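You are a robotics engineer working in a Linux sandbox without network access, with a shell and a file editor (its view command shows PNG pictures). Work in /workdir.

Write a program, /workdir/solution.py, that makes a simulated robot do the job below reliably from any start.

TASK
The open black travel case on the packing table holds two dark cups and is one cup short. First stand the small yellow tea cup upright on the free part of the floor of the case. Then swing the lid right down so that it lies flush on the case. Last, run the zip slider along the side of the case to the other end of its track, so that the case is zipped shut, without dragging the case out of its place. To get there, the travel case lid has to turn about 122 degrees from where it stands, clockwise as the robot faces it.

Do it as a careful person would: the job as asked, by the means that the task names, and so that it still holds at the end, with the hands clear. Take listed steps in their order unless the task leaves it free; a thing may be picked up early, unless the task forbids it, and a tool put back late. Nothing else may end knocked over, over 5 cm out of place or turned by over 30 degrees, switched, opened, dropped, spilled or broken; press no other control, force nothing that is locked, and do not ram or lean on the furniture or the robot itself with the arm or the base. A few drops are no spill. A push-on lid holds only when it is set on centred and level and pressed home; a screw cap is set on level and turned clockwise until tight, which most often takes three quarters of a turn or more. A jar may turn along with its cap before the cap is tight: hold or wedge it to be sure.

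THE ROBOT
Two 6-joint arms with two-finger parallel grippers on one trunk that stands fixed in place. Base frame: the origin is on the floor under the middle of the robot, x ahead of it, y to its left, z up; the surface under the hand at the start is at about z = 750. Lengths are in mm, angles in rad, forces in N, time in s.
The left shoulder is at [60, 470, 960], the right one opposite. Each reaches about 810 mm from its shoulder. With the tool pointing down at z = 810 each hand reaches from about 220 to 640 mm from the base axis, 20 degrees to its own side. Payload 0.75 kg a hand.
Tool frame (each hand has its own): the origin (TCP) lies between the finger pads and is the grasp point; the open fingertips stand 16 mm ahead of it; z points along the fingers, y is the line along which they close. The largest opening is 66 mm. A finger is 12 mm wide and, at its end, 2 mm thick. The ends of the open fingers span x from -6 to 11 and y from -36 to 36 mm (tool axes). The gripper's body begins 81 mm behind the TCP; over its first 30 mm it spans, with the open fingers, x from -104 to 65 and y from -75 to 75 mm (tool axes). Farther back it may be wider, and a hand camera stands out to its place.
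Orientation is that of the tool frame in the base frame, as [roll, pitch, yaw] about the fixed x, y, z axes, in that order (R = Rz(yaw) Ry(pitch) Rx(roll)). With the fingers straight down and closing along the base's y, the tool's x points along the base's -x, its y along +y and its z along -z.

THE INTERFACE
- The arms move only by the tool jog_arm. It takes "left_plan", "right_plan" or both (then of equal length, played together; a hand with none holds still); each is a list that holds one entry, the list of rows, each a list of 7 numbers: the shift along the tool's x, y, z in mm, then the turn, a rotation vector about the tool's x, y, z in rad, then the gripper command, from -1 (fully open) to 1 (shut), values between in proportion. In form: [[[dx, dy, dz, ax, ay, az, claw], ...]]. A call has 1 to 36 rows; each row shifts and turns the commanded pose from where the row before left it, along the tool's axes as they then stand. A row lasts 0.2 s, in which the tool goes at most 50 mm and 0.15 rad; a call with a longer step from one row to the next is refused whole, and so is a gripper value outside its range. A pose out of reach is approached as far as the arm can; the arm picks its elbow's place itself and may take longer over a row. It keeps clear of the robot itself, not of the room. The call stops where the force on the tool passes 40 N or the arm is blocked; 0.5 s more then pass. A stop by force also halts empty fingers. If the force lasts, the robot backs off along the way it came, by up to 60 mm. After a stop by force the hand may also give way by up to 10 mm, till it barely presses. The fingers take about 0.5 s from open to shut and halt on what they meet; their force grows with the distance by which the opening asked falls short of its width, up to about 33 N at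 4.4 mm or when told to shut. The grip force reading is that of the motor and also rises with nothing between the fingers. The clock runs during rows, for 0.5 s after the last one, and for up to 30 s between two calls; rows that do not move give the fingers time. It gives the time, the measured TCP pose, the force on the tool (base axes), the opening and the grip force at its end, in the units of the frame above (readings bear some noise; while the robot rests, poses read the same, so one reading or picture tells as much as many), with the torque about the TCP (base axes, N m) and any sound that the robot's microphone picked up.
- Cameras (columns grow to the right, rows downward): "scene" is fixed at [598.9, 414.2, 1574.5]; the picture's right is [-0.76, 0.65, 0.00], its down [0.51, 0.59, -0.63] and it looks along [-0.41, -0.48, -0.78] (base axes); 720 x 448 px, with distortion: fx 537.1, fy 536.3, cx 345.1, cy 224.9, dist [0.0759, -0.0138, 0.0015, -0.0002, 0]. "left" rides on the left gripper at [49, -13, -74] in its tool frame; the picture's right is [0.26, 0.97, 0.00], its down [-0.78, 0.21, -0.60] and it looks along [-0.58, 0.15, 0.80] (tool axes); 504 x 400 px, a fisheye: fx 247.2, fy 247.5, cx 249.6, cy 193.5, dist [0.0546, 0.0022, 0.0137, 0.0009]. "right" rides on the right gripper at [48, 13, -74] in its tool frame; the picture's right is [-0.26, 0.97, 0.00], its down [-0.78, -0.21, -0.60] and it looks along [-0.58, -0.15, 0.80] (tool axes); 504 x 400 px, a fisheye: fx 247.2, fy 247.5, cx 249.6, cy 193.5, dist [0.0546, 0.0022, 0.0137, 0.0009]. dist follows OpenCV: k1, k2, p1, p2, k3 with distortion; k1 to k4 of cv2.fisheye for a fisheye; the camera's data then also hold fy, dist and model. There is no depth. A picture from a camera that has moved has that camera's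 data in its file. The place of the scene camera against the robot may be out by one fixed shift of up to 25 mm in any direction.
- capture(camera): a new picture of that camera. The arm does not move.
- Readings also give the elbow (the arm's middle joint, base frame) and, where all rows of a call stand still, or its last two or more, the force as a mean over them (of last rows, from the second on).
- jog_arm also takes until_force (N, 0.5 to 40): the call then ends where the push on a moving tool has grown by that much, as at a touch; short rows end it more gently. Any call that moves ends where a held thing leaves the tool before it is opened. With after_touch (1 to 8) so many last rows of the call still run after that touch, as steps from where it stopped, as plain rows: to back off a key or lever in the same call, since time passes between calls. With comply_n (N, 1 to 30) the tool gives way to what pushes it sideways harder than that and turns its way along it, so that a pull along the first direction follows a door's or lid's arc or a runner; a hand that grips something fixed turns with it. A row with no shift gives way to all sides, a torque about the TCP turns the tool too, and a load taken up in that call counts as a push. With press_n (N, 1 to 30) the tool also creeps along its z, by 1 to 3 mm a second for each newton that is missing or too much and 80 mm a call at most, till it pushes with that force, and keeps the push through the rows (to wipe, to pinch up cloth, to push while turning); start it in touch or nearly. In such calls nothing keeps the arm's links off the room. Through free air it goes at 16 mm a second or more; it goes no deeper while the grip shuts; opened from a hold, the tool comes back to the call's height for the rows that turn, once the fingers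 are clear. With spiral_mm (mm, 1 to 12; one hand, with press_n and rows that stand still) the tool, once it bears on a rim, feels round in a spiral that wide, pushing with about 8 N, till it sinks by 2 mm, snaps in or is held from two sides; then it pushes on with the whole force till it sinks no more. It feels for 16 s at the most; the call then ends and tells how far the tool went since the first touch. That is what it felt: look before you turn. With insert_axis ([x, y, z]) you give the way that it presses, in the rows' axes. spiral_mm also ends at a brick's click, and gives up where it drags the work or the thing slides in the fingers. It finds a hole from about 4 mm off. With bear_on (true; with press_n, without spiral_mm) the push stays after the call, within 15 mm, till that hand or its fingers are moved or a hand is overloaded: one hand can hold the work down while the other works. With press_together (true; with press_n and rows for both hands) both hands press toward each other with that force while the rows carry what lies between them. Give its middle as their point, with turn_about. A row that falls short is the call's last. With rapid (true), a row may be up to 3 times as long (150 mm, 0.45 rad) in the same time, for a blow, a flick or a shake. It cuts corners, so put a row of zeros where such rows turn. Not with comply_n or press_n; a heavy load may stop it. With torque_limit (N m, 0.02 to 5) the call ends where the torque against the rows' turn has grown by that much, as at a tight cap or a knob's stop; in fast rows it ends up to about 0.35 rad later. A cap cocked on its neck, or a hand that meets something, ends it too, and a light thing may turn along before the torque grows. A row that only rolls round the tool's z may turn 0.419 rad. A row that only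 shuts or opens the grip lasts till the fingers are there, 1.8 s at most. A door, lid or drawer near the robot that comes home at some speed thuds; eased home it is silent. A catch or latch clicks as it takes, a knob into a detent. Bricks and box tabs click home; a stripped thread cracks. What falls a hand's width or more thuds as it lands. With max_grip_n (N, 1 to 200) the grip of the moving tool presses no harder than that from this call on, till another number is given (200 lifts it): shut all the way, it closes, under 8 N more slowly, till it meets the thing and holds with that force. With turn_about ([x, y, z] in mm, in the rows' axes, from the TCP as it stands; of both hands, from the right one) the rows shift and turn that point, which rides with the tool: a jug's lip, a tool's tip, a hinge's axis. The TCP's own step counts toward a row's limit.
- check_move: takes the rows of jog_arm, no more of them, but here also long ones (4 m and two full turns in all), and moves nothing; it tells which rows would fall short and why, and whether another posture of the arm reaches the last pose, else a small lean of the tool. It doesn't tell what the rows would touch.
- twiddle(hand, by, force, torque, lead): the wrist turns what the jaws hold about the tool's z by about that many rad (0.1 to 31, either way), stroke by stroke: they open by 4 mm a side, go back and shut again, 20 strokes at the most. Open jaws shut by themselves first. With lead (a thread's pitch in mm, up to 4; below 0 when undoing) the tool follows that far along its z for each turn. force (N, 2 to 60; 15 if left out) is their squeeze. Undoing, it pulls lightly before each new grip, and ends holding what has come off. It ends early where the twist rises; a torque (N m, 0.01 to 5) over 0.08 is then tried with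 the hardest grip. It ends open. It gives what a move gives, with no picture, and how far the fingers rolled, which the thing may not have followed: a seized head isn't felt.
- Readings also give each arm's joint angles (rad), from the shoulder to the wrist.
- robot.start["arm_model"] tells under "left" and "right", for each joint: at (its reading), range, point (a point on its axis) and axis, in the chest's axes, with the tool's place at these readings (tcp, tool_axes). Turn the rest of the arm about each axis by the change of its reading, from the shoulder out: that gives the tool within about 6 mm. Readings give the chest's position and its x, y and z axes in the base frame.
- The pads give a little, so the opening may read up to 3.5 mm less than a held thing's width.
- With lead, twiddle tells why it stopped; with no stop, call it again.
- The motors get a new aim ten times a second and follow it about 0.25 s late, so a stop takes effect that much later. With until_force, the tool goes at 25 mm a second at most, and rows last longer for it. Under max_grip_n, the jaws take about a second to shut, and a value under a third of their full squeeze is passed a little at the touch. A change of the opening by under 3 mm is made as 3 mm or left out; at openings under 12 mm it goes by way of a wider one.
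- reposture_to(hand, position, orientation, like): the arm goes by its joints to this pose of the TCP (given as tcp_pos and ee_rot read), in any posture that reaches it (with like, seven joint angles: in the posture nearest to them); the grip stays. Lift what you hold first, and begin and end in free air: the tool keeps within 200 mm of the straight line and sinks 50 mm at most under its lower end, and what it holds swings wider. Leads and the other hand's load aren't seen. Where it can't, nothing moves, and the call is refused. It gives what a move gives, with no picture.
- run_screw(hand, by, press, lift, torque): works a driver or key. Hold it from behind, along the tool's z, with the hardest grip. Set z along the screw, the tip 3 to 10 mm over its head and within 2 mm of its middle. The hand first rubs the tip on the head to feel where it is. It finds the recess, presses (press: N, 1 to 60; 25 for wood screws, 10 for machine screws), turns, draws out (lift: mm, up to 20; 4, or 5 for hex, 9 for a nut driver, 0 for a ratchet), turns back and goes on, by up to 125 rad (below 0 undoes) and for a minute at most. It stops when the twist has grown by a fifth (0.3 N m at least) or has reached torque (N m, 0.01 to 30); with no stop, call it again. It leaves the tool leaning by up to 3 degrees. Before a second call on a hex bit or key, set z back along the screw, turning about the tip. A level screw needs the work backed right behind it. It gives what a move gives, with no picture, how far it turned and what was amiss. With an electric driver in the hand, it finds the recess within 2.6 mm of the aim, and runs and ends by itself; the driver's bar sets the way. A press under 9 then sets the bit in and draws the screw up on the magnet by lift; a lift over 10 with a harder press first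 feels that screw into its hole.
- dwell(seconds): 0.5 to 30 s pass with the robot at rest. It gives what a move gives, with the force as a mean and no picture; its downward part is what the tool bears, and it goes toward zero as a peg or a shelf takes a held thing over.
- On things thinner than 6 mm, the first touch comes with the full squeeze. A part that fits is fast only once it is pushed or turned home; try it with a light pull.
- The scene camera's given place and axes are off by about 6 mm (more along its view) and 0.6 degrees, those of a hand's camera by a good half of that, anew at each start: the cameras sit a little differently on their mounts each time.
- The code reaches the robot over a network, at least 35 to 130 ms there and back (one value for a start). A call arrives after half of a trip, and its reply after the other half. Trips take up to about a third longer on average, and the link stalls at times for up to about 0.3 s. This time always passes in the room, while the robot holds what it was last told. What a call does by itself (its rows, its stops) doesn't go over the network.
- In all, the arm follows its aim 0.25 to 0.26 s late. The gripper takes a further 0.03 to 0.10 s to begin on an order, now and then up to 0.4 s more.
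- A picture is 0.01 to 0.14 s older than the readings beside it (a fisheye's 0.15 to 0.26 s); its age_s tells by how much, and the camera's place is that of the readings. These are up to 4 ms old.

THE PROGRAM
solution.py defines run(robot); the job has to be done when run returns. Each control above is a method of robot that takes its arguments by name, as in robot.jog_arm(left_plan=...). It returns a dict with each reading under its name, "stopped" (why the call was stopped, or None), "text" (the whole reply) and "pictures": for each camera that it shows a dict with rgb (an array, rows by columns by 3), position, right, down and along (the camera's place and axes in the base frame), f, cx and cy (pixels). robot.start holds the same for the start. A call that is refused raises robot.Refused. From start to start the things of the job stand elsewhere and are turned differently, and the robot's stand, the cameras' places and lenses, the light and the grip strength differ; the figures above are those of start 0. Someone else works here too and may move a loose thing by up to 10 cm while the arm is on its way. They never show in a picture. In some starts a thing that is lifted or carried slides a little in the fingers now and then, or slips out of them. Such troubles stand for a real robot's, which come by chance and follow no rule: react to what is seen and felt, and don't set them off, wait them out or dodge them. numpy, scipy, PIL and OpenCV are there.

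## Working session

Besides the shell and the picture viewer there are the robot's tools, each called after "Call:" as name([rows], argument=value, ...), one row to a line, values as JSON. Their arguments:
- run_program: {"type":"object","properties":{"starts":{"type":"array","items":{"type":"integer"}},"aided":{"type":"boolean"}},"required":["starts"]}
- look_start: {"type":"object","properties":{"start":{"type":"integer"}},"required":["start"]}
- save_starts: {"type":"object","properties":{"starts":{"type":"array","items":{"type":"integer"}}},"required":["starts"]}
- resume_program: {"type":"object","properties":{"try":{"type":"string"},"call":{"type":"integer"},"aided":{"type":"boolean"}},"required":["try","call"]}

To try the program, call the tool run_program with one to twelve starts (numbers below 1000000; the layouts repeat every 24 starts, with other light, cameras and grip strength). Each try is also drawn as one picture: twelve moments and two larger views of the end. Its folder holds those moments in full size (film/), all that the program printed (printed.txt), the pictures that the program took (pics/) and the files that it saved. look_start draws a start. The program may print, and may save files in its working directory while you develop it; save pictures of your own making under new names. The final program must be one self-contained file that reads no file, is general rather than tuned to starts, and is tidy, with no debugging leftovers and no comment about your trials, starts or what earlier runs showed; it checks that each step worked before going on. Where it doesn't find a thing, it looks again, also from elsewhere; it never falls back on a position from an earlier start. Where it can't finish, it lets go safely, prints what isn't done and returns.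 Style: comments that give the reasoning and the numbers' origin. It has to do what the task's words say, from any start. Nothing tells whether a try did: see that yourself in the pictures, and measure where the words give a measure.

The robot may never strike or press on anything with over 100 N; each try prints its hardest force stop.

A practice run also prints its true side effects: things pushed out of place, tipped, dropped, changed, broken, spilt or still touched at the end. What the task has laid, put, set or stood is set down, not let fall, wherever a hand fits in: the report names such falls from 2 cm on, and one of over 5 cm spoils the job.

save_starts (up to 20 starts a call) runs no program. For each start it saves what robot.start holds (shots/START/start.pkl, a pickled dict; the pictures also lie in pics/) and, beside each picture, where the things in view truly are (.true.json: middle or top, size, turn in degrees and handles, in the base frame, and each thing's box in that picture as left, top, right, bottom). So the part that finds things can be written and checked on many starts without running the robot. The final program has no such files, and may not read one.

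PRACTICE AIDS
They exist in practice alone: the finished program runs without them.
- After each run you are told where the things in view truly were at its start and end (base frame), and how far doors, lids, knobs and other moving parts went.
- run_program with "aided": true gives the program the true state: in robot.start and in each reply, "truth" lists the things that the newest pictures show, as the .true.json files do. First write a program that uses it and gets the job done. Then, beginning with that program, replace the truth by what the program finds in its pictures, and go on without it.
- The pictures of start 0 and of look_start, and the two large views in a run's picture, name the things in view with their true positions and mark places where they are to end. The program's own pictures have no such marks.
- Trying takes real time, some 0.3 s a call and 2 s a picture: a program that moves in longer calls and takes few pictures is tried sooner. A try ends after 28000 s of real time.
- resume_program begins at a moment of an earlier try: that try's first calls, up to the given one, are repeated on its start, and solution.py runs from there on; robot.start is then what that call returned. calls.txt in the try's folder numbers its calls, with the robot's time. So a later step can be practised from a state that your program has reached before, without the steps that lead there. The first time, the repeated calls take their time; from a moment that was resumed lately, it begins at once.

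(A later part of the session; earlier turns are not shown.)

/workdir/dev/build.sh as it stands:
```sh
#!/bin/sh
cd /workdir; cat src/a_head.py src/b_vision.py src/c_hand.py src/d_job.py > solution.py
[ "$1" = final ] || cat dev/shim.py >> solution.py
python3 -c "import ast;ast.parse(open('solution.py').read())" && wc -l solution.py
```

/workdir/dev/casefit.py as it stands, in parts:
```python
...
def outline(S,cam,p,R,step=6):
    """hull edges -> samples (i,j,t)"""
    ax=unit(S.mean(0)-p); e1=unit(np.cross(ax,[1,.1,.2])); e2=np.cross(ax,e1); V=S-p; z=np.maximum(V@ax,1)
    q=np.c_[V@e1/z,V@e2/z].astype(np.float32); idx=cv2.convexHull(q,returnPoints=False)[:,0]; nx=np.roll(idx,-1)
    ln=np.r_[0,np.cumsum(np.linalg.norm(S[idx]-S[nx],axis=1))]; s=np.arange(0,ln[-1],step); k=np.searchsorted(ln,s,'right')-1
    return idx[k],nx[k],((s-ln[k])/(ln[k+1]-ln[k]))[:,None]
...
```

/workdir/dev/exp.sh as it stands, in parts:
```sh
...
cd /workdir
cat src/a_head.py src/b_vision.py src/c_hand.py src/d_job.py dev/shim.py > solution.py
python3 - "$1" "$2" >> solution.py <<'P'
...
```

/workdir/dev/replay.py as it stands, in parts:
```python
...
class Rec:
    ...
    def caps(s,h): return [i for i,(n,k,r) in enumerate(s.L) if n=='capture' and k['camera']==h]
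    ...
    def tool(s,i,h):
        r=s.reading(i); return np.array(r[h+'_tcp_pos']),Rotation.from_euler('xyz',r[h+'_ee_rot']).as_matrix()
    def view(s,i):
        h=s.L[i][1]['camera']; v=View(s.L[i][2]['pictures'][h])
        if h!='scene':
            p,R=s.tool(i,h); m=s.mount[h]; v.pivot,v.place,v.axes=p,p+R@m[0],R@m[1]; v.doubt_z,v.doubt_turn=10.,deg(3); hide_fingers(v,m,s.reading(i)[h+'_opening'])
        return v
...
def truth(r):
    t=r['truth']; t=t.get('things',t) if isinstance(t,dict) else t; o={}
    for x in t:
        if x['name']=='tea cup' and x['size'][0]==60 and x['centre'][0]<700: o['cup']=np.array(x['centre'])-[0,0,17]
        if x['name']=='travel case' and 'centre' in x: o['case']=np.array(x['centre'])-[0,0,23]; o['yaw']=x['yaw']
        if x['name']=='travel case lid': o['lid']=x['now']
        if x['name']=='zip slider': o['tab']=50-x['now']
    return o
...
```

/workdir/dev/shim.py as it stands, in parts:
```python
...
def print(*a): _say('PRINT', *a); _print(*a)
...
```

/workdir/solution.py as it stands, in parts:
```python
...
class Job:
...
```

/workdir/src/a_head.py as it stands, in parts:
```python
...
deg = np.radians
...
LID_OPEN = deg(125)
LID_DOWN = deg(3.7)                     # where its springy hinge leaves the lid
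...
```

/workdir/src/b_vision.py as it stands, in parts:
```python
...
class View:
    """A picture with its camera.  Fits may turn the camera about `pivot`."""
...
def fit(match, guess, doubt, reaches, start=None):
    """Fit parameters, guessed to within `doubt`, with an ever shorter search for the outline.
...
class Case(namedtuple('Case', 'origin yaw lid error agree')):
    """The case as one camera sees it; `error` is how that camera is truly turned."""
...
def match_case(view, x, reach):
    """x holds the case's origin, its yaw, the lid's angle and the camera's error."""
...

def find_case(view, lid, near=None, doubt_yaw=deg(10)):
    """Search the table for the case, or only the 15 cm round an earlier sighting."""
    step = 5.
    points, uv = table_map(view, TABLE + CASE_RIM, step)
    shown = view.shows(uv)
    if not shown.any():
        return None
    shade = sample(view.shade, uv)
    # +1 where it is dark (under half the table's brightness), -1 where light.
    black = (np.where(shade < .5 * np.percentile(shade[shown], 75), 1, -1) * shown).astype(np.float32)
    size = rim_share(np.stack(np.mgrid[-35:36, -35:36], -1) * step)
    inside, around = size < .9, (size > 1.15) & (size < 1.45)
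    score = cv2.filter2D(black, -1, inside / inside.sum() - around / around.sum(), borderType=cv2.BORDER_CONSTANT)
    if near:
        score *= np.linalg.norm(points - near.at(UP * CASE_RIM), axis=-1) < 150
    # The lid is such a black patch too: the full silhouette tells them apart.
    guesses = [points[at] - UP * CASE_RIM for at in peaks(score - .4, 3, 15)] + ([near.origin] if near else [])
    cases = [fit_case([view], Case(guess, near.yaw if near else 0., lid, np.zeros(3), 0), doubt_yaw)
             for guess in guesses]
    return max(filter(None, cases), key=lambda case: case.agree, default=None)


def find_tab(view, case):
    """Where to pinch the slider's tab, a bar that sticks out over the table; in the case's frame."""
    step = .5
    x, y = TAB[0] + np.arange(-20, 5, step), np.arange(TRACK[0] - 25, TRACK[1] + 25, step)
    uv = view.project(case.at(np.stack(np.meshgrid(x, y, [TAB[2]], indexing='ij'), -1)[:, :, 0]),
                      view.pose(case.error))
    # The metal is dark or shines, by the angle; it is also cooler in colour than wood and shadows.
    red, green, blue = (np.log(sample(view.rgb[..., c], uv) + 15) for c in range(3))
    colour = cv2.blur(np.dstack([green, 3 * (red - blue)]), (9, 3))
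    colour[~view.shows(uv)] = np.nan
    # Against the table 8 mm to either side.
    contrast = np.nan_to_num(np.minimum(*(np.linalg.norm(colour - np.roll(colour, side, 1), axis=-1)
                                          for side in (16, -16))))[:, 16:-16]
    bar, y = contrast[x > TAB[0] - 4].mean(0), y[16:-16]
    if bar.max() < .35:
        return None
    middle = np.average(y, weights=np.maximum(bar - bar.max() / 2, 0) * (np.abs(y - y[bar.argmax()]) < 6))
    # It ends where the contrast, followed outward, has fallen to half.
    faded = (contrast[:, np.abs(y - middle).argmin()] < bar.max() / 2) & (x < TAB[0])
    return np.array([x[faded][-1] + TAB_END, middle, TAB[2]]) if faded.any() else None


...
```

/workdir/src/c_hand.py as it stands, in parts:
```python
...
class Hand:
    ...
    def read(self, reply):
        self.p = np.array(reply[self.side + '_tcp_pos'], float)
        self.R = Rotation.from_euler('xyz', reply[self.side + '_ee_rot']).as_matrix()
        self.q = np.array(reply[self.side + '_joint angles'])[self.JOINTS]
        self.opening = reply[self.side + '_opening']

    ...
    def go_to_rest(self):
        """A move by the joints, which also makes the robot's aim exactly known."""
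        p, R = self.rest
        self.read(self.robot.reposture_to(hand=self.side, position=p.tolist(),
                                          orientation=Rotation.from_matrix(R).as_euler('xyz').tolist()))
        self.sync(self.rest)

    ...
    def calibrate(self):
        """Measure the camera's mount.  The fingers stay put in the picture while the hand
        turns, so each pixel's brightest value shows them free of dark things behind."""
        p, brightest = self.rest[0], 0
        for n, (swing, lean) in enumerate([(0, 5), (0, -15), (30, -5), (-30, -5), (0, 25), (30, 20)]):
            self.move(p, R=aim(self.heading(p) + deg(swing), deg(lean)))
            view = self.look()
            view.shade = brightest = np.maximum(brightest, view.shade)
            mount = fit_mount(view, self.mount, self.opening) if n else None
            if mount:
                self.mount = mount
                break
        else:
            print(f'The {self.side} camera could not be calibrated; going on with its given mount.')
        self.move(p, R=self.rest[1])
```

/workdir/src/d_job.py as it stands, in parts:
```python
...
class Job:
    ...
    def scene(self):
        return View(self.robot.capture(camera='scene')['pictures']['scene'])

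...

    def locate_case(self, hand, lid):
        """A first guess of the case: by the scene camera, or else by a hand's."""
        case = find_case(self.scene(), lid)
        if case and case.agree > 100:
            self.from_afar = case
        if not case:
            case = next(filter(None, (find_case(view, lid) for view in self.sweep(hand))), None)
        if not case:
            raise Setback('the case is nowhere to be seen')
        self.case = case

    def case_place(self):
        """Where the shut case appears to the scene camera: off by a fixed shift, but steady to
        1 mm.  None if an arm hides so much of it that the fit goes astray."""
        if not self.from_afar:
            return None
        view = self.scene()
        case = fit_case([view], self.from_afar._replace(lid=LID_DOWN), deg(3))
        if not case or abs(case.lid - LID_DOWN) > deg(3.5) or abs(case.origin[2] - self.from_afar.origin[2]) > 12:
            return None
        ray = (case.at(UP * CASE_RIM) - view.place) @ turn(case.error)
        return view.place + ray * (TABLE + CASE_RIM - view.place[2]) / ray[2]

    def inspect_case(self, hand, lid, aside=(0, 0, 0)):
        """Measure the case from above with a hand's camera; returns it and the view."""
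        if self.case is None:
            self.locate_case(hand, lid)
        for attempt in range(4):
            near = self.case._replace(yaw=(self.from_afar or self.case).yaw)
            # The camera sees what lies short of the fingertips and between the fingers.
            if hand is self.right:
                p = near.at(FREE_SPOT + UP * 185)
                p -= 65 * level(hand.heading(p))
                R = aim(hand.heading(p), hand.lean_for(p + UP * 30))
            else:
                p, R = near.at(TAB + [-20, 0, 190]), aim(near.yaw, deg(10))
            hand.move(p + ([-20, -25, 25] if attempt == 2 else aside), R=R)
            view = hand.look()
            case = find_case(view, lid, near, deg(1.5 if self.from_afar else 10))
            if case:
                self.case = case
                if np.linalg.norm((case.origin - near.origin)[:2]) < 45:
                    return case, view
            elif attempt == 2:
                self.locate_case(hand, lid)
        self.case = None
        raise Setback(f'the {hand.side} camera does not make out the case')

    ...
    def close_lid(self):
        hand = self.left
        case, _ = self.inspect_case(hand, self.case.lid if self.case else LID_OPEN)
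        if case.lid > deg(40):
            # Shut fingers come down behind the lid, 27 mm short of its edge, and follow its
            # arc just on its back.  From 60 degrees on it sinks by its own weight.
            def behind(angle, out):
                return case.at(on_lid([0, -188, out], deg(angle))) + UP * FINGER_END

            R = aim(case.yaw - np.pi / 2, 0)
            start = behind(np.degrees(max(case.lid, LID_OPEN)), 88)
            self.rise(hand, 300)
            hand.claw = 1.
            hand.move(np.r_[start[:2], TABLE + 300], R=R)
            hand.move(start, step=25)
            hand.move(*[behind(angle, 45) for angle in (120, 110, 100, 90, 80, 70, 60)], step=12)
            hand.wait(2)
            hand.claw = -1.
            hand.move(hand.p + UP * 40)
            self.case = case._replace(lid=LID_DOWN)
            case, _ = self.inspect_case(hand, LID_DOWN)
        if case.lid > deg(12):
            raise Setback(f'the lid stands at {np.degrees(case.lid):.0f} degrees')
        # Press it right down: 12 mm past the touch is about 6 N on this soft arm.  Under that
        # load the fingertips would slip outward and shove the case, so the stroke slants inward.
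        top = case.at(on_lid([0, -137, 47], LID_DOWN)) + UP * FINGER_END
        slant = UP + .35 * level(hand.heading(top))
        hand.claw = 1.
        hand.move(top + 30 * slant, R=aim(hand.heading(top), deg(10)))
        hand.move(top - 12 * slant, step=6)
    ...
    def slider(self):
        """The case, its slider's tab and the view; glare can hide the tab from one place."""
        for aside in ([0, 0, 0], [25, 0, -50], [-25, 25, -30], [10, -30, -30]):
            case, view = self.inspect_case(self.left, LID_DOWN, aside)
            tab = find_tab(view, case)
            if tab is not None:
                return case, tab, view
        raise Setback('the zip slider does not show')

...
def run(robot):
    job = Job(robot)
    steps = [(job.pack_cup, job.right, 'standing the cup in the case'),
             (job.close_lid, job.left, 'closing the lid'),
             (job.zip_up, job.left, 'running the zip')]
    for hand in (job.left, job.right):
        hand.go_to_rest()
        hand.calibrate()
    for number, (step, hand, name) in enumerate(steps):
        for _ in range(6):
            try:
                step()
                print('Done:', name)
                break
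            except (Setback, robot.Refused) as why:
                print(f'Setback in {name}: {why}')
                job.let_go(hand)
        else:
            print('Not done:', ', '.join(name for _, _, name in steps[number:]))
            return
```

View /workdir/pics/m.png

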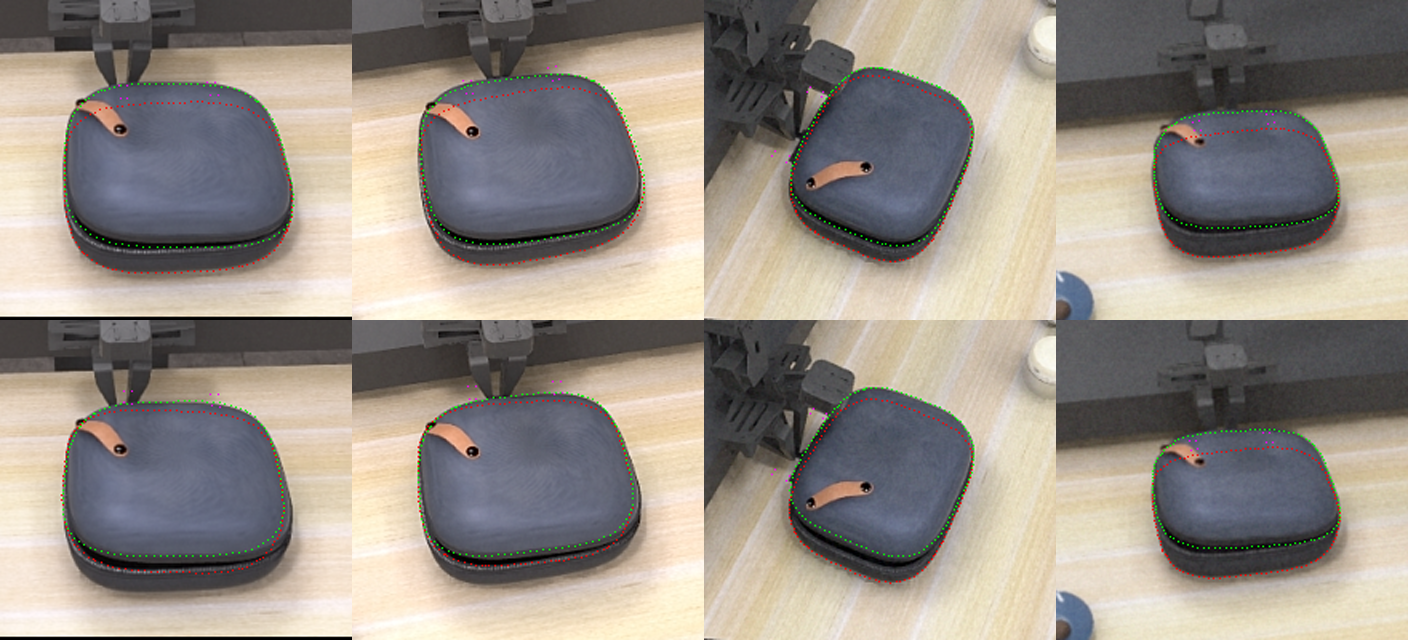

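```bash
cd /workdir && ls runs | tr '\n' ' ' && cat > dev/t_place3.py <<'E'
exec(open('/workdir/dev/replay.py').read())
def track(view, case, reaches):
    x = np.r_[case.origin, case.yaw, LID_DOWN, case.error]
    x, agree = fit(lambda x, reach: [match_case(view, x, reach)], x, [10, 10, .1, deg(2)] + [1e-3] * 4, reaches)
    return case._replace(origin=x[:3], yaw=x[3], agree=agree.mean())
for run in sys.argv[1:]:
    L=pickle.load(open(run+'/calls.pkl','rb'))
    sc=[(j,o) for j,(n,k,o) in enumerate(L) if n=='capture' and k['camera']=='scene']
    far=find_case(View(sc[1][1]['pictures']['scene']),LID_OPEN)
    t0=[truth(o) for n,k,o in L if 'truth' in o and o['truth'] and 'case' in truth(o)][0]['case']
    c=far; out=[]; tc=t0
    for j,o in sc[2:]:
        t=truth(o)
        if t.get('lid',0)>20: continue
        c=track(View(o['pictures']['scene']),c,(7,4,3,2))
        tc=t.get('case',tc)
        out.append(f"{(c.origin-far.origin-(tc-t0))[:2]}{c.agree:.2f}"+('' if 'case' in t else '?'))
    print(run[5:],' '.join(out))
E
python3 dev/t_place3.py runs/026* runs/024* runs/023*
```

```text
003_start0 004_start3 005_start1 005_start10 005_start4 006_start1 007_start1 008_start1 009_start1 010_start1 011_start1 012_start1 013_start1 014_start1 015_start2 015_start5 015_start7 015_start9 016_start1 017_start1 018_start1 019_start1 020_start1 021_start0 021_start2 021_start3 021_start4 021_start6 021_start8 022_start0 023_start11 023_start12 023_start13 023_start14 023_start2 023_start3 024_start15 024_start16 024_start17 024_start18 024_start19 024_start20 025_start18 026_start10 026_start21 026_start22 026_start23 026_start5 026_start7 026_start9 026_start10 [ 2.6 -0.2]0.89 [ 2.3 -0.6]0.89 [ 2.1 -0.7]0.93 [ 2.4 -0.8]0.89 [2.3 0. ]0.78 [ 2.2 -0. ]0.75
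026_start21 [6.  0.5]0.78 [5.2 0. ]0.78 [ 5. -0.]0.78 [5.1 0.9]0.76 [5.9 0.8]0.76 [6.  0.6]0.76
026_start22 [ 0.2 -1. ]0.95 [ 0.2 -0.8]0.94 [ 0.2 -0.9]0.95 [ 0.4 -1.1]0.96 [ 0.5 -0.3]0.83 [ 1.5 -0.4]0.81
026_start23 [ 0.1 -2.2]0.88 [ 0.5 -1.9]0.89 [ 0.5 -1.7]0.87 [ 0.4 -2.1]0.90 [ 0.5 -2. ]0.90 [ 0.6 -2.6]0.91
026_start5 [5.6 1.7]0.96 [4.9 1.6]0.96 [4.1 1.5]0.96 [4.8 1.5]0.96 [6.  1.7]0.93 [6.3 1.9]0.83
026_start7 [1.1 0.7]0.98 [ 1.1 -0. ]0.98 [1.2 0.9]0.98 [1.3 0.8]0.99 [1.4 0.7]0.83 [1.2 0.6]0.79
026_start9 [ 2.  -0.1]0.95 [ 2.3 -0.5]0.96 [ 2.3 -0.5]0.96 [ 2.7 -0.5]0.96 [ 3.1 -0.5]0.87 [ 3.  -0.5]0.79
024_start15 [0.4 0.7]0.74 [0.5 1.1]0.73 [0.7 1. ]0.74 [0.  0.8]0.70 [-1.5  0.6]0.67 [-2.8  0.2]0.67
024_start16 [6.5 1.3]0.96 [4.8 1.7]0.96 [4.6 1.6]0.95 [5.5 1.6]0.96 [6.2 1.5]0.88 [6.7 1.5]0.84
024_start17 [2.2 3.8]0.82 [1.8 4.1]0.86 [1.9 4. ]0.81 [2.1 4.1]0.81 [0.9 3.5]0.75 [-0.5  2.6]0.64
024_start18 [1.6 1.7]0.69 [1.  0.9]0.67 [1.1 0.9]0.66 [0.4 0.5]0.67 [-2. -1.]0.66 [-5.5 -3. ]0.82
024_start19 [1.7 0.6]0.98 [1.7 0.7]0.98 [1.7 0.7]0.98 [2.  0.8]0.96 [1.9 0.9]0.80 [ 1.6 -0.2]0.98
024_start20 [0.5 0.5]0.95 [0.7 1.4]0.96 [0.8 1.4]0.95 [0.8 1.3]0.96 [-0.2  0.6]0.76 [0.4 1.1]0.94
023_start11 [ 0.  -1.5]0.90
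023_start12 [ 2.6 -2.5]0.92 [ 2.3 -2.6]0.91 [ 2.2 -2.7]0.92 [ 2.4 -2.8]0.80 [ 2.5 -2.9]0.72
023_start13 [-0.1  0.4]0.89 [0.1 0.6]0.90 [0.  0.6]0.89 [0.5 0.9]0.94 [0.8 0.8]0.90 [-0.3  0.3]0.94
023_start14 [ 0.9 -0.4]0.98 [ 0.8 -1.2]0.98 [ 0.8 -1.3]0.98 [ 1.1 -1.8]0.92 [ 0.4 -0.3]0.82 [-3.4  1.2]0.91
023_start2 [ 1.6 -0.4]0.44
023_start3 [3.2 0.1]0.96 [ 2. -0.]0.96 [2.3 0.2]0.96 [3.3 0.4]0.94 [3.4 0.7]0.82 [ 1.6 -0. ]0.96
```

```bash
cd /workdir && python3 - <<'E'
p='src/d_job.py'; s=open(p).read()
a=s.index("    def case_place(self):"); b=s.index("    def inspect_case")
s=s[:a]+'''    def case_place(self):
        """Where the shut case appears to the scene camera, if it does: off by a fixed shift,
        but steady to 2 mm."""
        case = self.from_afar and track_case(self.scene(), self.from_afar)
        if not case:
            return None
        self.from_afar = case
        return case.origin

'''+s[b:]
open(p,'w').write(s)
p='src/b_vision.py'; s=open(p).read()
s=s.replace('''def find_tab(view, case):''','''def track_case(view, case):
    """The shut case, near an earlier sighting by the same fixed camera.  Only its place and
    heading are free, and the search is short: a long one would find the seam under the lid."""
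    x, agree = fit(lambda x, reach: [match_case(view, x, reach)], np.r_[case.origin, case.yaw, LID_DOWN, case.error],
                   [10, 10, .1, deg(2)] + [.001] * 4, (7, 4, 3, 2))
    return case._replace(origin=x[:3], yaw=x[3]) if agree.mean() > .6 else None


def find_tab(view, case):''')
open(p,'w').write(s)
E
cat > dev/t_place3.py <<'E'
exec(open('/workdir/dev/replay.py').read())
for run in sys.argv[1:]:
    L=pickle.load(open(run+'/calls.pkl','rb'))
    sc=[(j,o) for j,(n,k,o) in enumerate(L) if n=='capture' and k['camera']=='scene']
    far=find_case(View(sc[1][1]['pictures']['scene']),LID_OPEN)
    c=far; out=[f'{np.degrees(far.yaw):.1f} |']; ty=0
    for j,o in sc[2:]:
        t=truth(o)
        if t.get('lid',0)>20: continue
        d=track_case(View(o['pictures']['scene']),c); c=d or c
        ty=t.get('yaw',ty)
        out.append(f"{np.degrees(c.yaw)-ty:.1f}" if d else 'None')
    print(run[5:],' '.join(out))
E
python3 dev/t_place3.py runs/026* runs/024* runs/023*
```

```text
026_start10 0.3 | 0.9 0.4 0.2 -0.1 0.7 0.5
026_start21 -1.9 | -1.5 -0.6 -0.9 -1.1 -1.5 -1.9
026_start22 0.6 | 0.8 0.9 0.6 0.5 0.3 0.2
026_start23 0.1 | -0.4 -0.3 -0.4 -0.4 -0.4 -0.4
026_start5 -0.0 | 0.2 0.2 -0.1 -0.2 -0.1 0.2
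026_start7 0.8 | 0.2 0.6 0.4 0.1 0.1 -0.0
026_start9 0.4 | 0.0 0.4 0.4 0.3 0.2 -0.1
024_start15 -1.4 | -1.3 -1.0 -1.1 -1.4 -2.3 -3.0
024_start16 -0.2 | -0.3 0.1 -0.1 -0.3 -0.3 -0.4
024_start17 -0.9 | 0.1 -0.0 -0.3 -0.6 -1.7 -1.6
024_start18 -1.0 | -1.3 -0.5 -0.7 -0.9 -1.4 -0.3
024_start19 0.9 | 0.2 0.3 0.3 0.2 0.3 0.2
024_start20 0.8 | 1.3 1.0 0.9 0.7 0.1 0.4
023_start11 0.4 | 0.1
023_start12 0.8 | -0.1 -0.1 -0.4 -0.4 -0.5
023_start13 1.1 | 0.1 0.2 0.1 -0.2 -0.5 -0.3
023_start14 -0.0 | -0.4 0.3 0.0 -0.1 -0.3 -1.8
023_start2 0.3 | None
023_start3 0.2 | 0.4 0.3 0.3 0.4 0.6 0.3
```

```bash
cd /workdir && dev/build.sh && cat >> solution.py <<'E'
_scene = Job.scene
def _blind(self):
    v = _scene(self); v.gray[:] = 128; v.shade[:] = 128; v.rgb[:] = 128; return v
Job.scene = _blind
E
```

```text
1030 solution.py
```

Call:
run_program(starts=[25,31,38], aided=true)

```text
start 25: the program ran to its end; ended at 143 s after 110 calls; force stops 0; side effects: none; picture: runs/027_start25/film.png
truly, at the start (base frame, mm): tea cup middle [292.0, -127.0, 767.0], turned -29.0 degrees; travel case top [400.0, 100.0, 755.0], turned 1.0 degrees; travel case lid middle [399.0, 295.0, 868.0], turned to 125.0 degrees (shut 0.0, open 125.0); zip slider middle [301.0, 55.0, 798.0], slid to 95.0 (shut 0.0, open 95.0); tea cup middle [368.0, 140.0, 771.0], turned 1.0 degrees; tea cup middle [432.0, 135.0, 771.0], turned 1.0 degrees; travel case middle [400.0, 100.0, 773.0], turned 0.0 degrees; dial middle [530.0, 350.0, 798.0], turned to 0.0 degrees (shut 0.0, open 355.0); pressed tea button middle [530.0, -125.0, 761.0], turned -90.0 degrees; tea dish middle [530.0, -140.0, 759.0], turned -90.0 degrees; pressed tea button middle [530.0, -155.0, 761.0], turned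 -90.0 degrees; tea timer middle [530.0, 350.0, 767.0], turned -90.0 degrees
truly, at the end (base frame, mm): travel case lid middle [399.0, 99.0, 836.0], turned to 3.9 degrees (shut 0.0, open 125.0); zip slider middle [303.0, 151.0, 798.0], slid to -0.0 (shut 0.0, open 95.0); small gift box lid middle [560.0, -470.0, 837.0], turned -88.0 degrees; tasting bowl middle [540.0, -290.0, 773.0], turned -90.0 degrees; dial middle [530.0, 350.0, 798.0], turned to 0.0 degrees (shut 0.0, open 355.0); tea scale tare button middle [514.0, 465.0, 769.0], slid to -0.0 (shut 0.0, open 2.0); tea timer middle [530.0, 350.0, 767.0], turned -90.0 degrees; small gift box middle [560.0, -470.0, 798.0], turned -88.0 degrees; pressed tea button middle [530.0, -155.0, 761.0], turned -90.0 degrees; tea dish middle [530.0, -140.0, 759.0], turned -90.0 degrees; pressed tea button middle [530.0, -125.0, 761.0], turned -90.0 degrees; tea cup middle [433.0, 131.0, 771.0], turned -1.0 degrees
truly, parts that move: travel case lid turns from 0 (shut) to 125 (open) degrees: 125 at the start, 2.6 to 125 on the way, 3.9 at the end; zip slider slides from 0 (shut) to 95 (open) mm: 95 at the start, -0 to 95 on the way, -0 at the end; dial turns from 0 (shut) to 355 (open) degrees: 0 at the start, 0 to 0 on the way, 0 at the end; tea scale tare button slides from 0 (shut) to 2 (open) mm: -0 at the start, -0 to -0 on the way, -0 at the end
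Done: standing the cup in the case
Done: closing the lid
Done: running the zip

start 31: the program ran to its end; ended at 135 s after 111 calls; force stops 0; side effects: none; picture: runs/027_start31/film.png
truly, at the start (base frame, mm): tea cup middle [290.0, -176.0, 767.0], turned -75.0 degrees; travel case top [400.0, 100.0, 755.0], turned 1.0 degrees; travel case lid middle [399.0, 295.0, 868.0], turned to 125.0 degrees (shut 0.0, open 125.0); zip slider middle [301.0, 55.0, 798.0], slid to 95.0 (shut 0.0, open 95.0); tea cup middle [368.0, 140.0, 771.0], turned 1.0 degrees; tea cup middle [432.0, 135.0, 771.0], turned 1.0 degrees; dial middle [530.0, 350.0, 798.0], turned to 0.0 degrees (shut 0.0, open 355.0); travel case middle [400.0, 100.0, 773.0], turned 0.0 degrees; tea timer middle [530.0, 350.0, 767.0], turned -90.0 degrees; small gift box lid middle [560.0, -470.0, 837.0], turned -88.0 degrees; tea scale tare button middle [514.0, 465.0, 769.0], slid to -0.0 (shut 0.0, open 2.0)
truly, at the end (base frame, mm): travel case lid middle [400.0, 99.0, 836.0], turned to 3.8 degrees (shut 0.0, open 125.0); zip slider middle [304.0, 152.0, 798.0], slid to 0.0 (shut 0.0, open 95.0); small gift box lid middle [560.0, -470.0, 837.0], turned -88.0 degrees; tasting bowl middle [540.0, -290.0, 773.0], turned -90.0 degrees; dial middle [530.0, 350.0, 798.0], turned to 0.0 degrees (shut 0.0, open 355.0); tea scale tare button middle [514.0, 465.0, 769.0], slid to -0.0 (shut 0.0, open 2.0); tea timer middle [530.0, 350.0, 767.0], turned -90.0 degrees; small gift box middle [560.0, -470.0, 798.0], turned -88.0 degrees; pressed tea button middle [530.0, -155.0, 761.0], turned -90.0 degrees; tea dish middle [530.0, -140.0, 759.0], turned -90.0 degrees; pressed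 tea button middle [530.0, -125.0, 761.0], turned -90.0 degrees
truly, parts that move: travel case lid turns from 0 (shut) to 125 (open) degrees: 125 at the start, 2.6 to 125 on the way, 3.8 at the end; zip slider slides from 0 (shut) to 95 (open) mm: 95 at the start, -0 to 95 on the way, 0 at the end; dial turns from 0 (shut) to 355 (open) degrees: 0 at the start, 0 to 0 on the way, 0 at the end; tea scale tare button slides from 0 (shut) to 2 (open) mm: -0 at the start, -0 to -0 on the way, -0 at the end
Done: standing the cup in the case
Done: closing the lid
Done: running the zip

start 38: the program ran to its end; ended at 132 s after 109 calls; force stops 0; side effects: none; picture: runs/027_start38/film.png
truly, at the start (base frame, mm): tea cup middle [349.0, -235.0, 767.0], turned 48.0 degrees; travel case top [450.0, 50.0, 755.0], turned 1.0 degrees; travel case lid middle [449.0, 245.0, 868.0], turned to 125.0 degrees (shut 0.0, open 125.0); zip slider middle [351.0, 5.0, 798.0], slid to 95.0 (shut 0.0, open 95.0); tea cup middle [418.0, 90.0, 771.0], turned 1.0 degrees; travel case middle [450.0, 50.0, 773.0], turned 0.0 degrees; tea cup middle [482.0, 85.0, 771.0], turned 1.0 degrees
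truly, at the end (base frame, mm): travel case lid middle [450.0, 49.0, 835.0], turned to 3.6 degrees (shut 0.0, open 125.0); zip slider middle [354.0, 102.0, 798.0], slid to -0.0 (shut 0.0, open 95.0); tasting bowl middle [590.0, -340.0, 773.0], turned -90.0 degrees; dial middle [580.0, 300.0, 798.0], turned to 0.0 degrees (shut 0.0, open 355.0); pressed tea button middle [580.0, -205.0, 761.0], turned -90.0 degrees; small gift box lid middle [610.0, -520.0, 837.0], turned -88.0 degrees; tea dish middle [580.0, -190.0, 759.0], turned -90.0 degrees; pressed tea button middle [580.0, -175.0, 761.0], turned -90.0 degrees; tea timer middle [580.0, 300.0, 767.0], turned -90.0 degrees
truly, parts that move: travel case lid turns from 0 (shut) to 125 (open) degrees: 125 at the start, 2.7 to 125 on the way, 3.6 at the end; zip slider slides from 0 (shut) to 95 (open) mm: 95 at the start, -0 to 95 on the way, -0 at the end; tea scale tare button slides from 0 (shut) to 2 (open) mm: -0 at the start, -0 to -0 on the way, -0 at the end; dial turns from 0 (shut) to 355 (open) degrees: 0 at the start, 0 to 0 on the way, 0 at the end
Done: standing the cup in the case
Done: closing the lid
Done: running the zip
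```

```bash
cd /workdir && python3 dev/sum.py runs/027*; for r in runs/027*; do echo $r; grep -E 'find_c|fit2|find_tab|sweep' $r/log.txt | cut -c1-130; done
```

```text
027_start25 {'cup': [0, -1], 'lid': [0, -1]} end [0, -2] max 2 cup [-5, -32]  
     places 0 of 6 spread [] tilt 0
027_start31 {'cup': [0, 0], 'lid': [0, 1]} end [1, -2] max 2 cup [-7, -35]  
     places 0 of 6 spread [] tilt 0
027_start38 {'cup': [0, 0], 'lid': [0, 0]} end [1, -2] max 2 cup [-9, -36]  
     places 0 of 6 spread [] tilt 0
runs/027_start25
     find_cup None
     find_case None
19 move<sweep r t 17.6 [ 285.3 -338.5 1059.2] miss [-0.1 -1.5  0.8] lead [-0.5 -2.5 10.9] F [-0.2, 1.7, -8.6] op 65.9 0.1 
     find_case None
22 move<sweep r t 20.8 [ 208.  -212.5 1059.1] miss [2.  2.3 0.9] lead [2.4 5.5 5.7] F [-4.8, -9.8, -6.1] op 65.9 0.1 
     find_case [381.4 100.6 748. ] yaw,lid [  3.1 127.1] err [ 1.7 -0.2 -0.6] n 169
     find_case [396.2  95.5 750.2] yaw,lid [  3.7 126.5] err [ 1.8 -0.6 -0.1] n 128
     find_cup None
29 move<sweep r t 30.4 [ 286.3 -341.3 1061.7] miss [-1.1  1.3 -1.7] lead [-4.3 -0.7  3.5] F [9.5, 7.3, 5.2] op 65.9 0.1 
     find_cup [ 272.5 -136.2  745. ] tilt 1.5
     find_cup [ 294.1 -135.1  745.9] tilt 2.3
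     find_cup [ 295.5 -133.7  745.4] tilt 1.6
     find_cup [ 296.2 -131.6  744.9] tilt 1.0
     find_cup [396.9  54.7 820.8] tilt 2.4
     find_case [392.9  94.8 747.3] yaw,lid [  3.8 125.4] err [ 1.7  0.7 -0.1] n 135
     find_cup [392.9  58.5 753.7] tilt 1.8
     find_case [398.9 102.8 751.9] yaw,lid [ -1.3 124.9] err [-0.4 -0.8  0.5] n 133
     find_case [394.9 103.2 748.1] yaw,lid [-1.3  4.1] err [0.1 0.4 0.1] n 104
     find_case [395.1 102.2 747.4] yaw,lid [-1.4  4.1] err [-0.2  0.3  0.2] n 104
     find_tab [-102.5  -46.    47. ]
     fit2 [397.4 105.6 748.5] yaw,lid [1.9 4.4] err [-1.  -0.3  3.1] n 179
     find_tab [-103.5  -44.6   47. ]
     find_case [395.1 102.7 747.7] yaw,lid [-3.5  4. ] err [0.3 0.4 0.3] n 101
     find_tab [-103.5   49.4   47. ]
runs/027_start31
     find_cup None
     find_case None
19 move<sweep r t 15.1 [ 286.5 -341.8 1058.2] miss [-1.4  1.6  1.9] lead [-1.6  0.3 12. ] F [0.4, 1.4, -8.4] op 65.9 0.1 
     find_case None
22 move<sweep r t 18.1 [ 209.5 -212.  1059.6] miss [0.4 1.6 0.5] lead [1.2 4.6 5.3] F [-4.8, -9.9, -6.1] op 65.9 0.1 
     find_case [387.7 101.8 750.9] yaw,lid [  0.6 127.2] err [-0.8  2.1 -0.4] n 166
     find_case [393.5 102.8 751.7] yaw,lid [  1.2 126. ] err [-0.8  1.9 -0.1] n 125
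     find_cup None
29 move<sweep r t 27.7 [ 283.1 -341.1 1058.4] miss [2.  0.9 1.7] lead [-1.2 -1.1  6.9] F [10.4, 5.7, 5.8] op 65.9 0.0 
     find_cup [ 295.  -172.6  749.2] tilt 1.1
     find_cup [ 290.8 -172.4  752.3] tilt 1.8
     find_cup [ 290.  -172.9  751. ] tilt 2.4
     find_cup [ 289.9 -172.4  751. ] tilt 2.8
     find_cup [392.5  60.3 821.6] tilt 2.5
     find_case [393.3 102.6 751.4] yaw,lid [  1.3 126. ] err [-0.9  2.1 -0.1] n 127
     find_cup [395.6  71.4 759.2] tilt 1.5
     find_case [392.9  97.6 750.2] yaw,lid [ -1.6 124.6] err [ 1.2 -0.8  0.3] n 144
     find_case [390.8  97.3 747.8] yaw,lid [-1.5  3.9] err [ 1.2 -0.1  0.1] n 105
     find_case [389.7  98.5 747.2] yaw,lid [-1.7  4. ] err [1.3 0.2 0.1] n 105
     find_tab [-102.5  -45.6   47. ]
     fit2 [390.4 106.1 748. ] yaw,lid [2.  3.8] err [1.3 0.  3.8] n 180
     find_tab [-103.5  -45.4   47. ]
     find_case [390.3  96.4 747.1] yaw,lid [-3.9  4.2] err [1.5 0.1 0.2] n 104
     find_tab [-104.    49.6   47. ]
runs/027_start38
     find_cup None
     find_case None
19 move<sweep r t 15.8 [ 285.1 -339.9 1060.1] miss [-0.  -0.1 -0.2] lead [-0.4 -1.   9.9] F [0.2, 2.8, -7.5] op 65.9 0.0 
     find_case None
22 move<sweep r t 18.8 [ 210.9 -211.  1059.9] miss [-1.   0.8  0. ] lead [-0.5  3.9  4.8] F [-4.4, -9.3, -4.6] op 65.9 0.1 
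     find_case [436.   60.4 745.8] yaw,lid [  3.4 125.8] err [ 1.1  1.7 -0.6] n 198
     find_case [441.4  51.  745.6] yaw,lid [  4.1 124.6] err [ 1.3  2.4 -0.2] n 125
     find_cup None
29 move<sweep r t 27.5 [ 284.1 -338.3 1057.7] miss [ 1.  -1.7  2.2] lead [-2.2 -3.7  7.4] F [8.9, 6.5, 4.0] op 65.9 0.0 
     find_cup [ 347.2 -240.9  746.2] tilt 2.2
     find_cup [ 350.3 -236.3  747.9] tilt 3.4
     find_cup [ 349.6 -233.9  747. ] tilt 1.4
     find_cup [ 349.8 -231.7  746.5] tilt 1.7
     find_cup [440.6  12.3 814.3] tilt 1.6
     find_case [439.4  50.7 744.9] yaw,lid [  4.2 123.5] err [ 1.2  3.  -0.2] n 120
     find_cup [442.4  12.  754.4] tilt 2.1
     find_case [447.4  54.  749.1] yaw,lid [ -0.8 124.4] err [-0.4 -1.6  0.4] n 133
     find_case [446.3  53.8 747.1] yaw,lid [-1.   4.3] err [-0.4 -1.3  0.2] n 100
     find_case [445.2  54.8 746.7] yaw,lid [-1.   4.2] err [-0.2 -1.   0.1] n 98
     find_tab [-103.   -45.7   47. ]
     fit2 [444.9  62.3 747.1] yaw,lid [2.6 4. ] err [-0.2 -0.9  3.6] n 173
     find_tab [-103.5  -45.4   47. ]
     find_case [446.8  53.  747.1] yaw,lid [-2.9  4. ] err [-0.1 -1.2  0.3] n 96
     find_tab [-104.    49.3   47. ]
```

View /workdir/runs/027_start25/film.png

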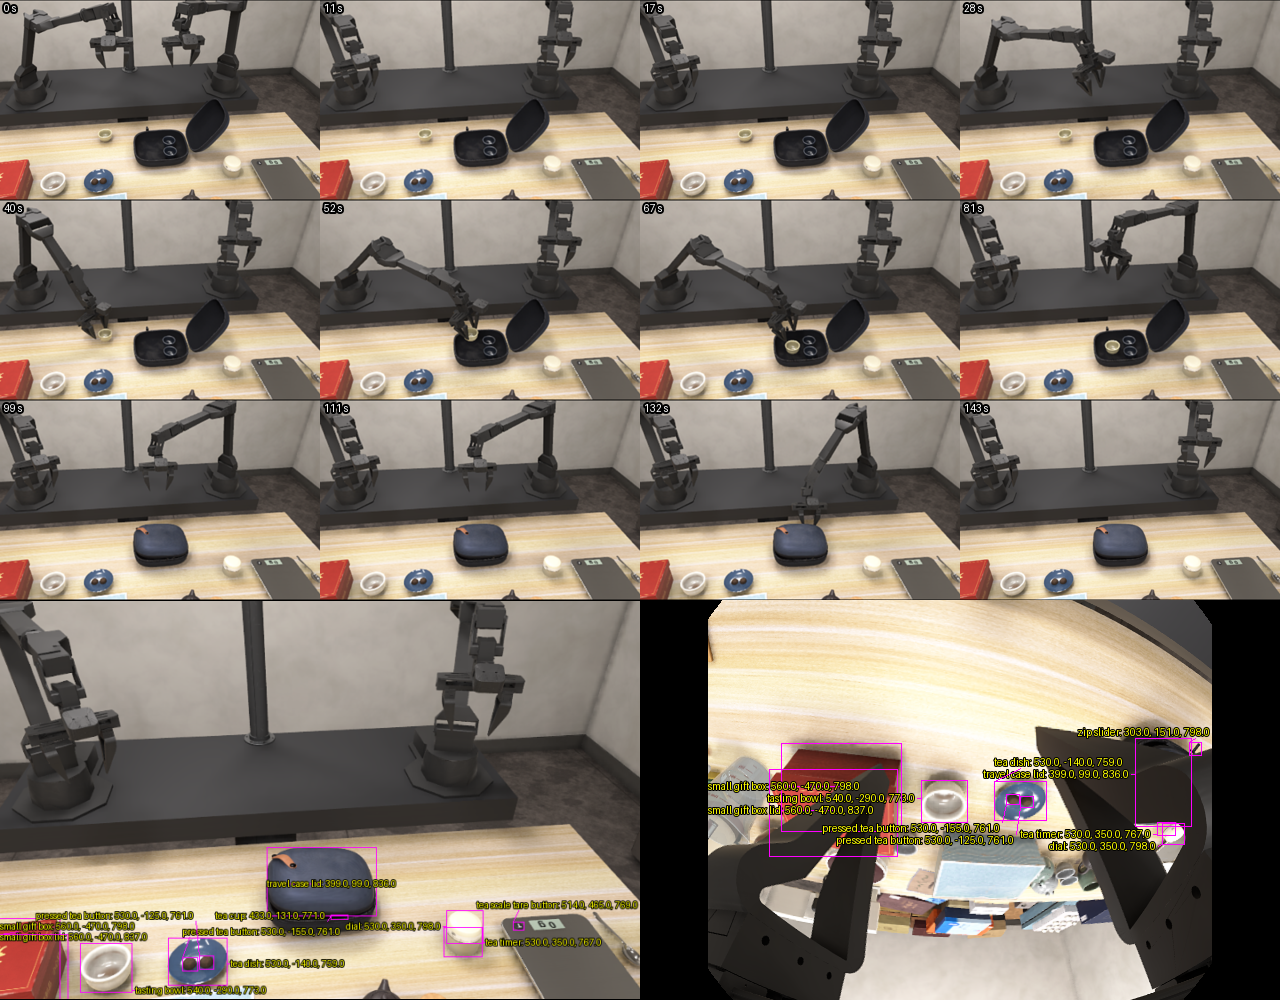

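```bash
cd /workdir && cat > dev/t_lid.py <<'E'
exec(open('/workdir/dev/replay.py').read())
import time
for run in sys.argv[1:]:
    r=Rec(run[5:]); out=[]; T={}
    tr={}
    for i,(n,k,o) in enumerate(r.L):
        if o.get('truth'): T.update(truth(o))
        tr[i]=dict(T)
    for i in r.caps('left'):
        p,_=r.tool(i,'left')
        if i<20 or p[2]<950 or p[2]>1020: continue
        v=r.view(i); near=Case(tr[i]['case'].astype(float)+[5,-5,0],0.,0.,np.zeros(3),0)
        cs=[find_case(v,l,near,deg(1.5)) for l in (LID_OPEN,deg(90),LID_DOWN)]
        out.append(f"[{tr[i]['lid']:.0f}: "+' '.join(f'{c.agree}@{np.degrees(c.lid):.0f}' if c else '-' for c in cs)+']')
        if len(out)==2: break
    print(run[5:],*out)
E
time python3 dev/t_lid.py runs/027* runs/026* runs/024* runs/023*
```

```text
027_start25 [125: 133@125 119@105 94@-2] [4: 78@125 - 104@4]
027_start31 [125: 144@125 128@109 95@-3] [4: 76@125 - 107@4]
027_start38 [125: 133@125 114@115 94@-1] [4: 77@125 - 100@4]
026_start10 [125: 141@126 125@111 89@-3] [4: 76@125 - 104@3]
026_start21 [125: 124@124 110@113 84@-1] [4: 75@125 78@90 99@4]
026_start22 [125: 141@125 129@113 94@-2] [4: 78@125 - 103@4]
026_start23 [125: 132@124 133@123 96@-2] [4: 78@125 - 105@4]
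026_start5 [125: 114@126 116@123 84@-4] [4: 74@125 - 97@4]
026_start7 [125: 143@124 145@123 98@-3] [4: 74@125 - 107@4]
026_start9 [125: 138@125 122@105 82@-6] [4: 76@125 - 102@3]
024_start15 [125: 141@125 116@103 86@-5] [4: 78@125 - 104@4]
024_start16 [125: 143@125 118@107 75@-9] [4: 74@125 - 100@4]
024_start17 [125: 132@125 102@92 91@-2] [4: 76@125 - 98@4]
024_start18 [125: 141@125 143@124 92@-5] [4: 82@125 - 105@4]
024_start19 [125: 120@125 102@110 92@-2] [4: 63@125 81@91 95@4]
024_start20 [125: 141@125 124@104 94@-2] [4: 77@125 - 105@4]
023_start11 [125: 132@124 131@122 93@-1] [3: 75@125 - 98@4]
023_start12 [125: 134@125 119@107 93@-2] [4: 76@125 - 103@4]
023_start13 [125: 134@125 113@91 94@-2] [4: 76@125 - 102@4]
023_start14 [125: 137@124 121@108 102@-3] [4: 75@125 - 104@4]
023_start2 [125: 121@126 122@124 90@-7] [4: 78@125 - 111@3]
023_start3 [125: 128@125 103@90 86@-8] [4: 78@125 84@78 93@4]
real	0m8.999s
user	0m8.726s
sys	0m0.367s
```

```bash
cd /workdir && python3 - <<'E'
def sub(p, *pairs):
    s=open(p).read()
    for a,b in pairs:
        assert s.count(a)>=1,(p,a)
        s=s.replace(a,b)
    open(p,'w').write(s)
sub('src/b_vision.py',
 ('''def find_case(view, lid, near=None, doubt_yaw=deg(10)):
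    """Search the table for the case, or only the 15 cm round an earlier sighting."""''',
  '''def find_case(view, lids, near=None, doubt_yaw=deg(10)):
    """Search the table for the case, or only the 15 cm round an earlier sighting.

    Of the lid angles in `lids`, the one is taken that explains most of the outline.
    """'''),
 ("             for guess in guesses]","             for guess in guesses for lid in lids]"))
sub('src/d_job.py',
 ("def locate_case(self, hand, lid):","def locate_case(self, hand, lids):"),
 ("find_case(self.scene(), lid)","find_case(self.scene(), lids)"),
 ("find_case(view, lid)","find_case(view, lids)"),
 ("def inspect_case(self, hand, lid, aside","def inspect_case(self, hand, *lids, aside"),
 ("self.locate_case(hand, lid)","self.locate_case(hand, lids)"),
 ("find_case(view, lid, near","find_case(view, lids, near"),
 ("self.inspect_case(hand, self.case.lid if self.case else LID_OPEN)","self.inspect_case(hand, LID_OPEN, LID_DOWN)"),
 ("""            self.case = case._replace(lid=LID_DOWN)
            case, _ = self.inspect_case(hand, LID_DOWN)
""","""            case, _ = self.inspect_case(hand, LID_OPEN, LID_DOWN)
"""),
 ("self.inspect_case(self.left, LID_DOWN, aside)","self.inspect_case(self.left, LID_DOWN, aside=aside)"),
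 ("""    steps = [(job.pack_cup, job.right, 'standing the cup in the case'),""",
  """    steps = [(job.left.calibrate, job.left, 'readying the left hand'),
             (job.right.calibrate, job.right, 'readying the right hand'),
             (job.pack_cup, job.right, 'standing the cup in the case'),"""),
 ("""    for hand in (job.left, job.right):
        hand.go_to_rest()
        hand.calibrate()
""",""))
sub('src/c_hand.py',
 ('''        p, brightest = self.rest[0], 0
''','''        self.go_to_rest()
        p, brightest = self.rest[0], 0
'''))
E
sed -i 's/\[.pictures.\]\[.scene.\]),LID_OPEN)/['"'pictures'"']['"'scene'"']),[LID_OPEN])/' dev/t_place3.py
dev/build.sh; awk 'length>120{print FILENAME": "FNR": "length}' src/*; python3 -m pyflakes solution.py 2>&1 | head
```

```text
1032 solution.py
python3.13: No module named pyflakes
```

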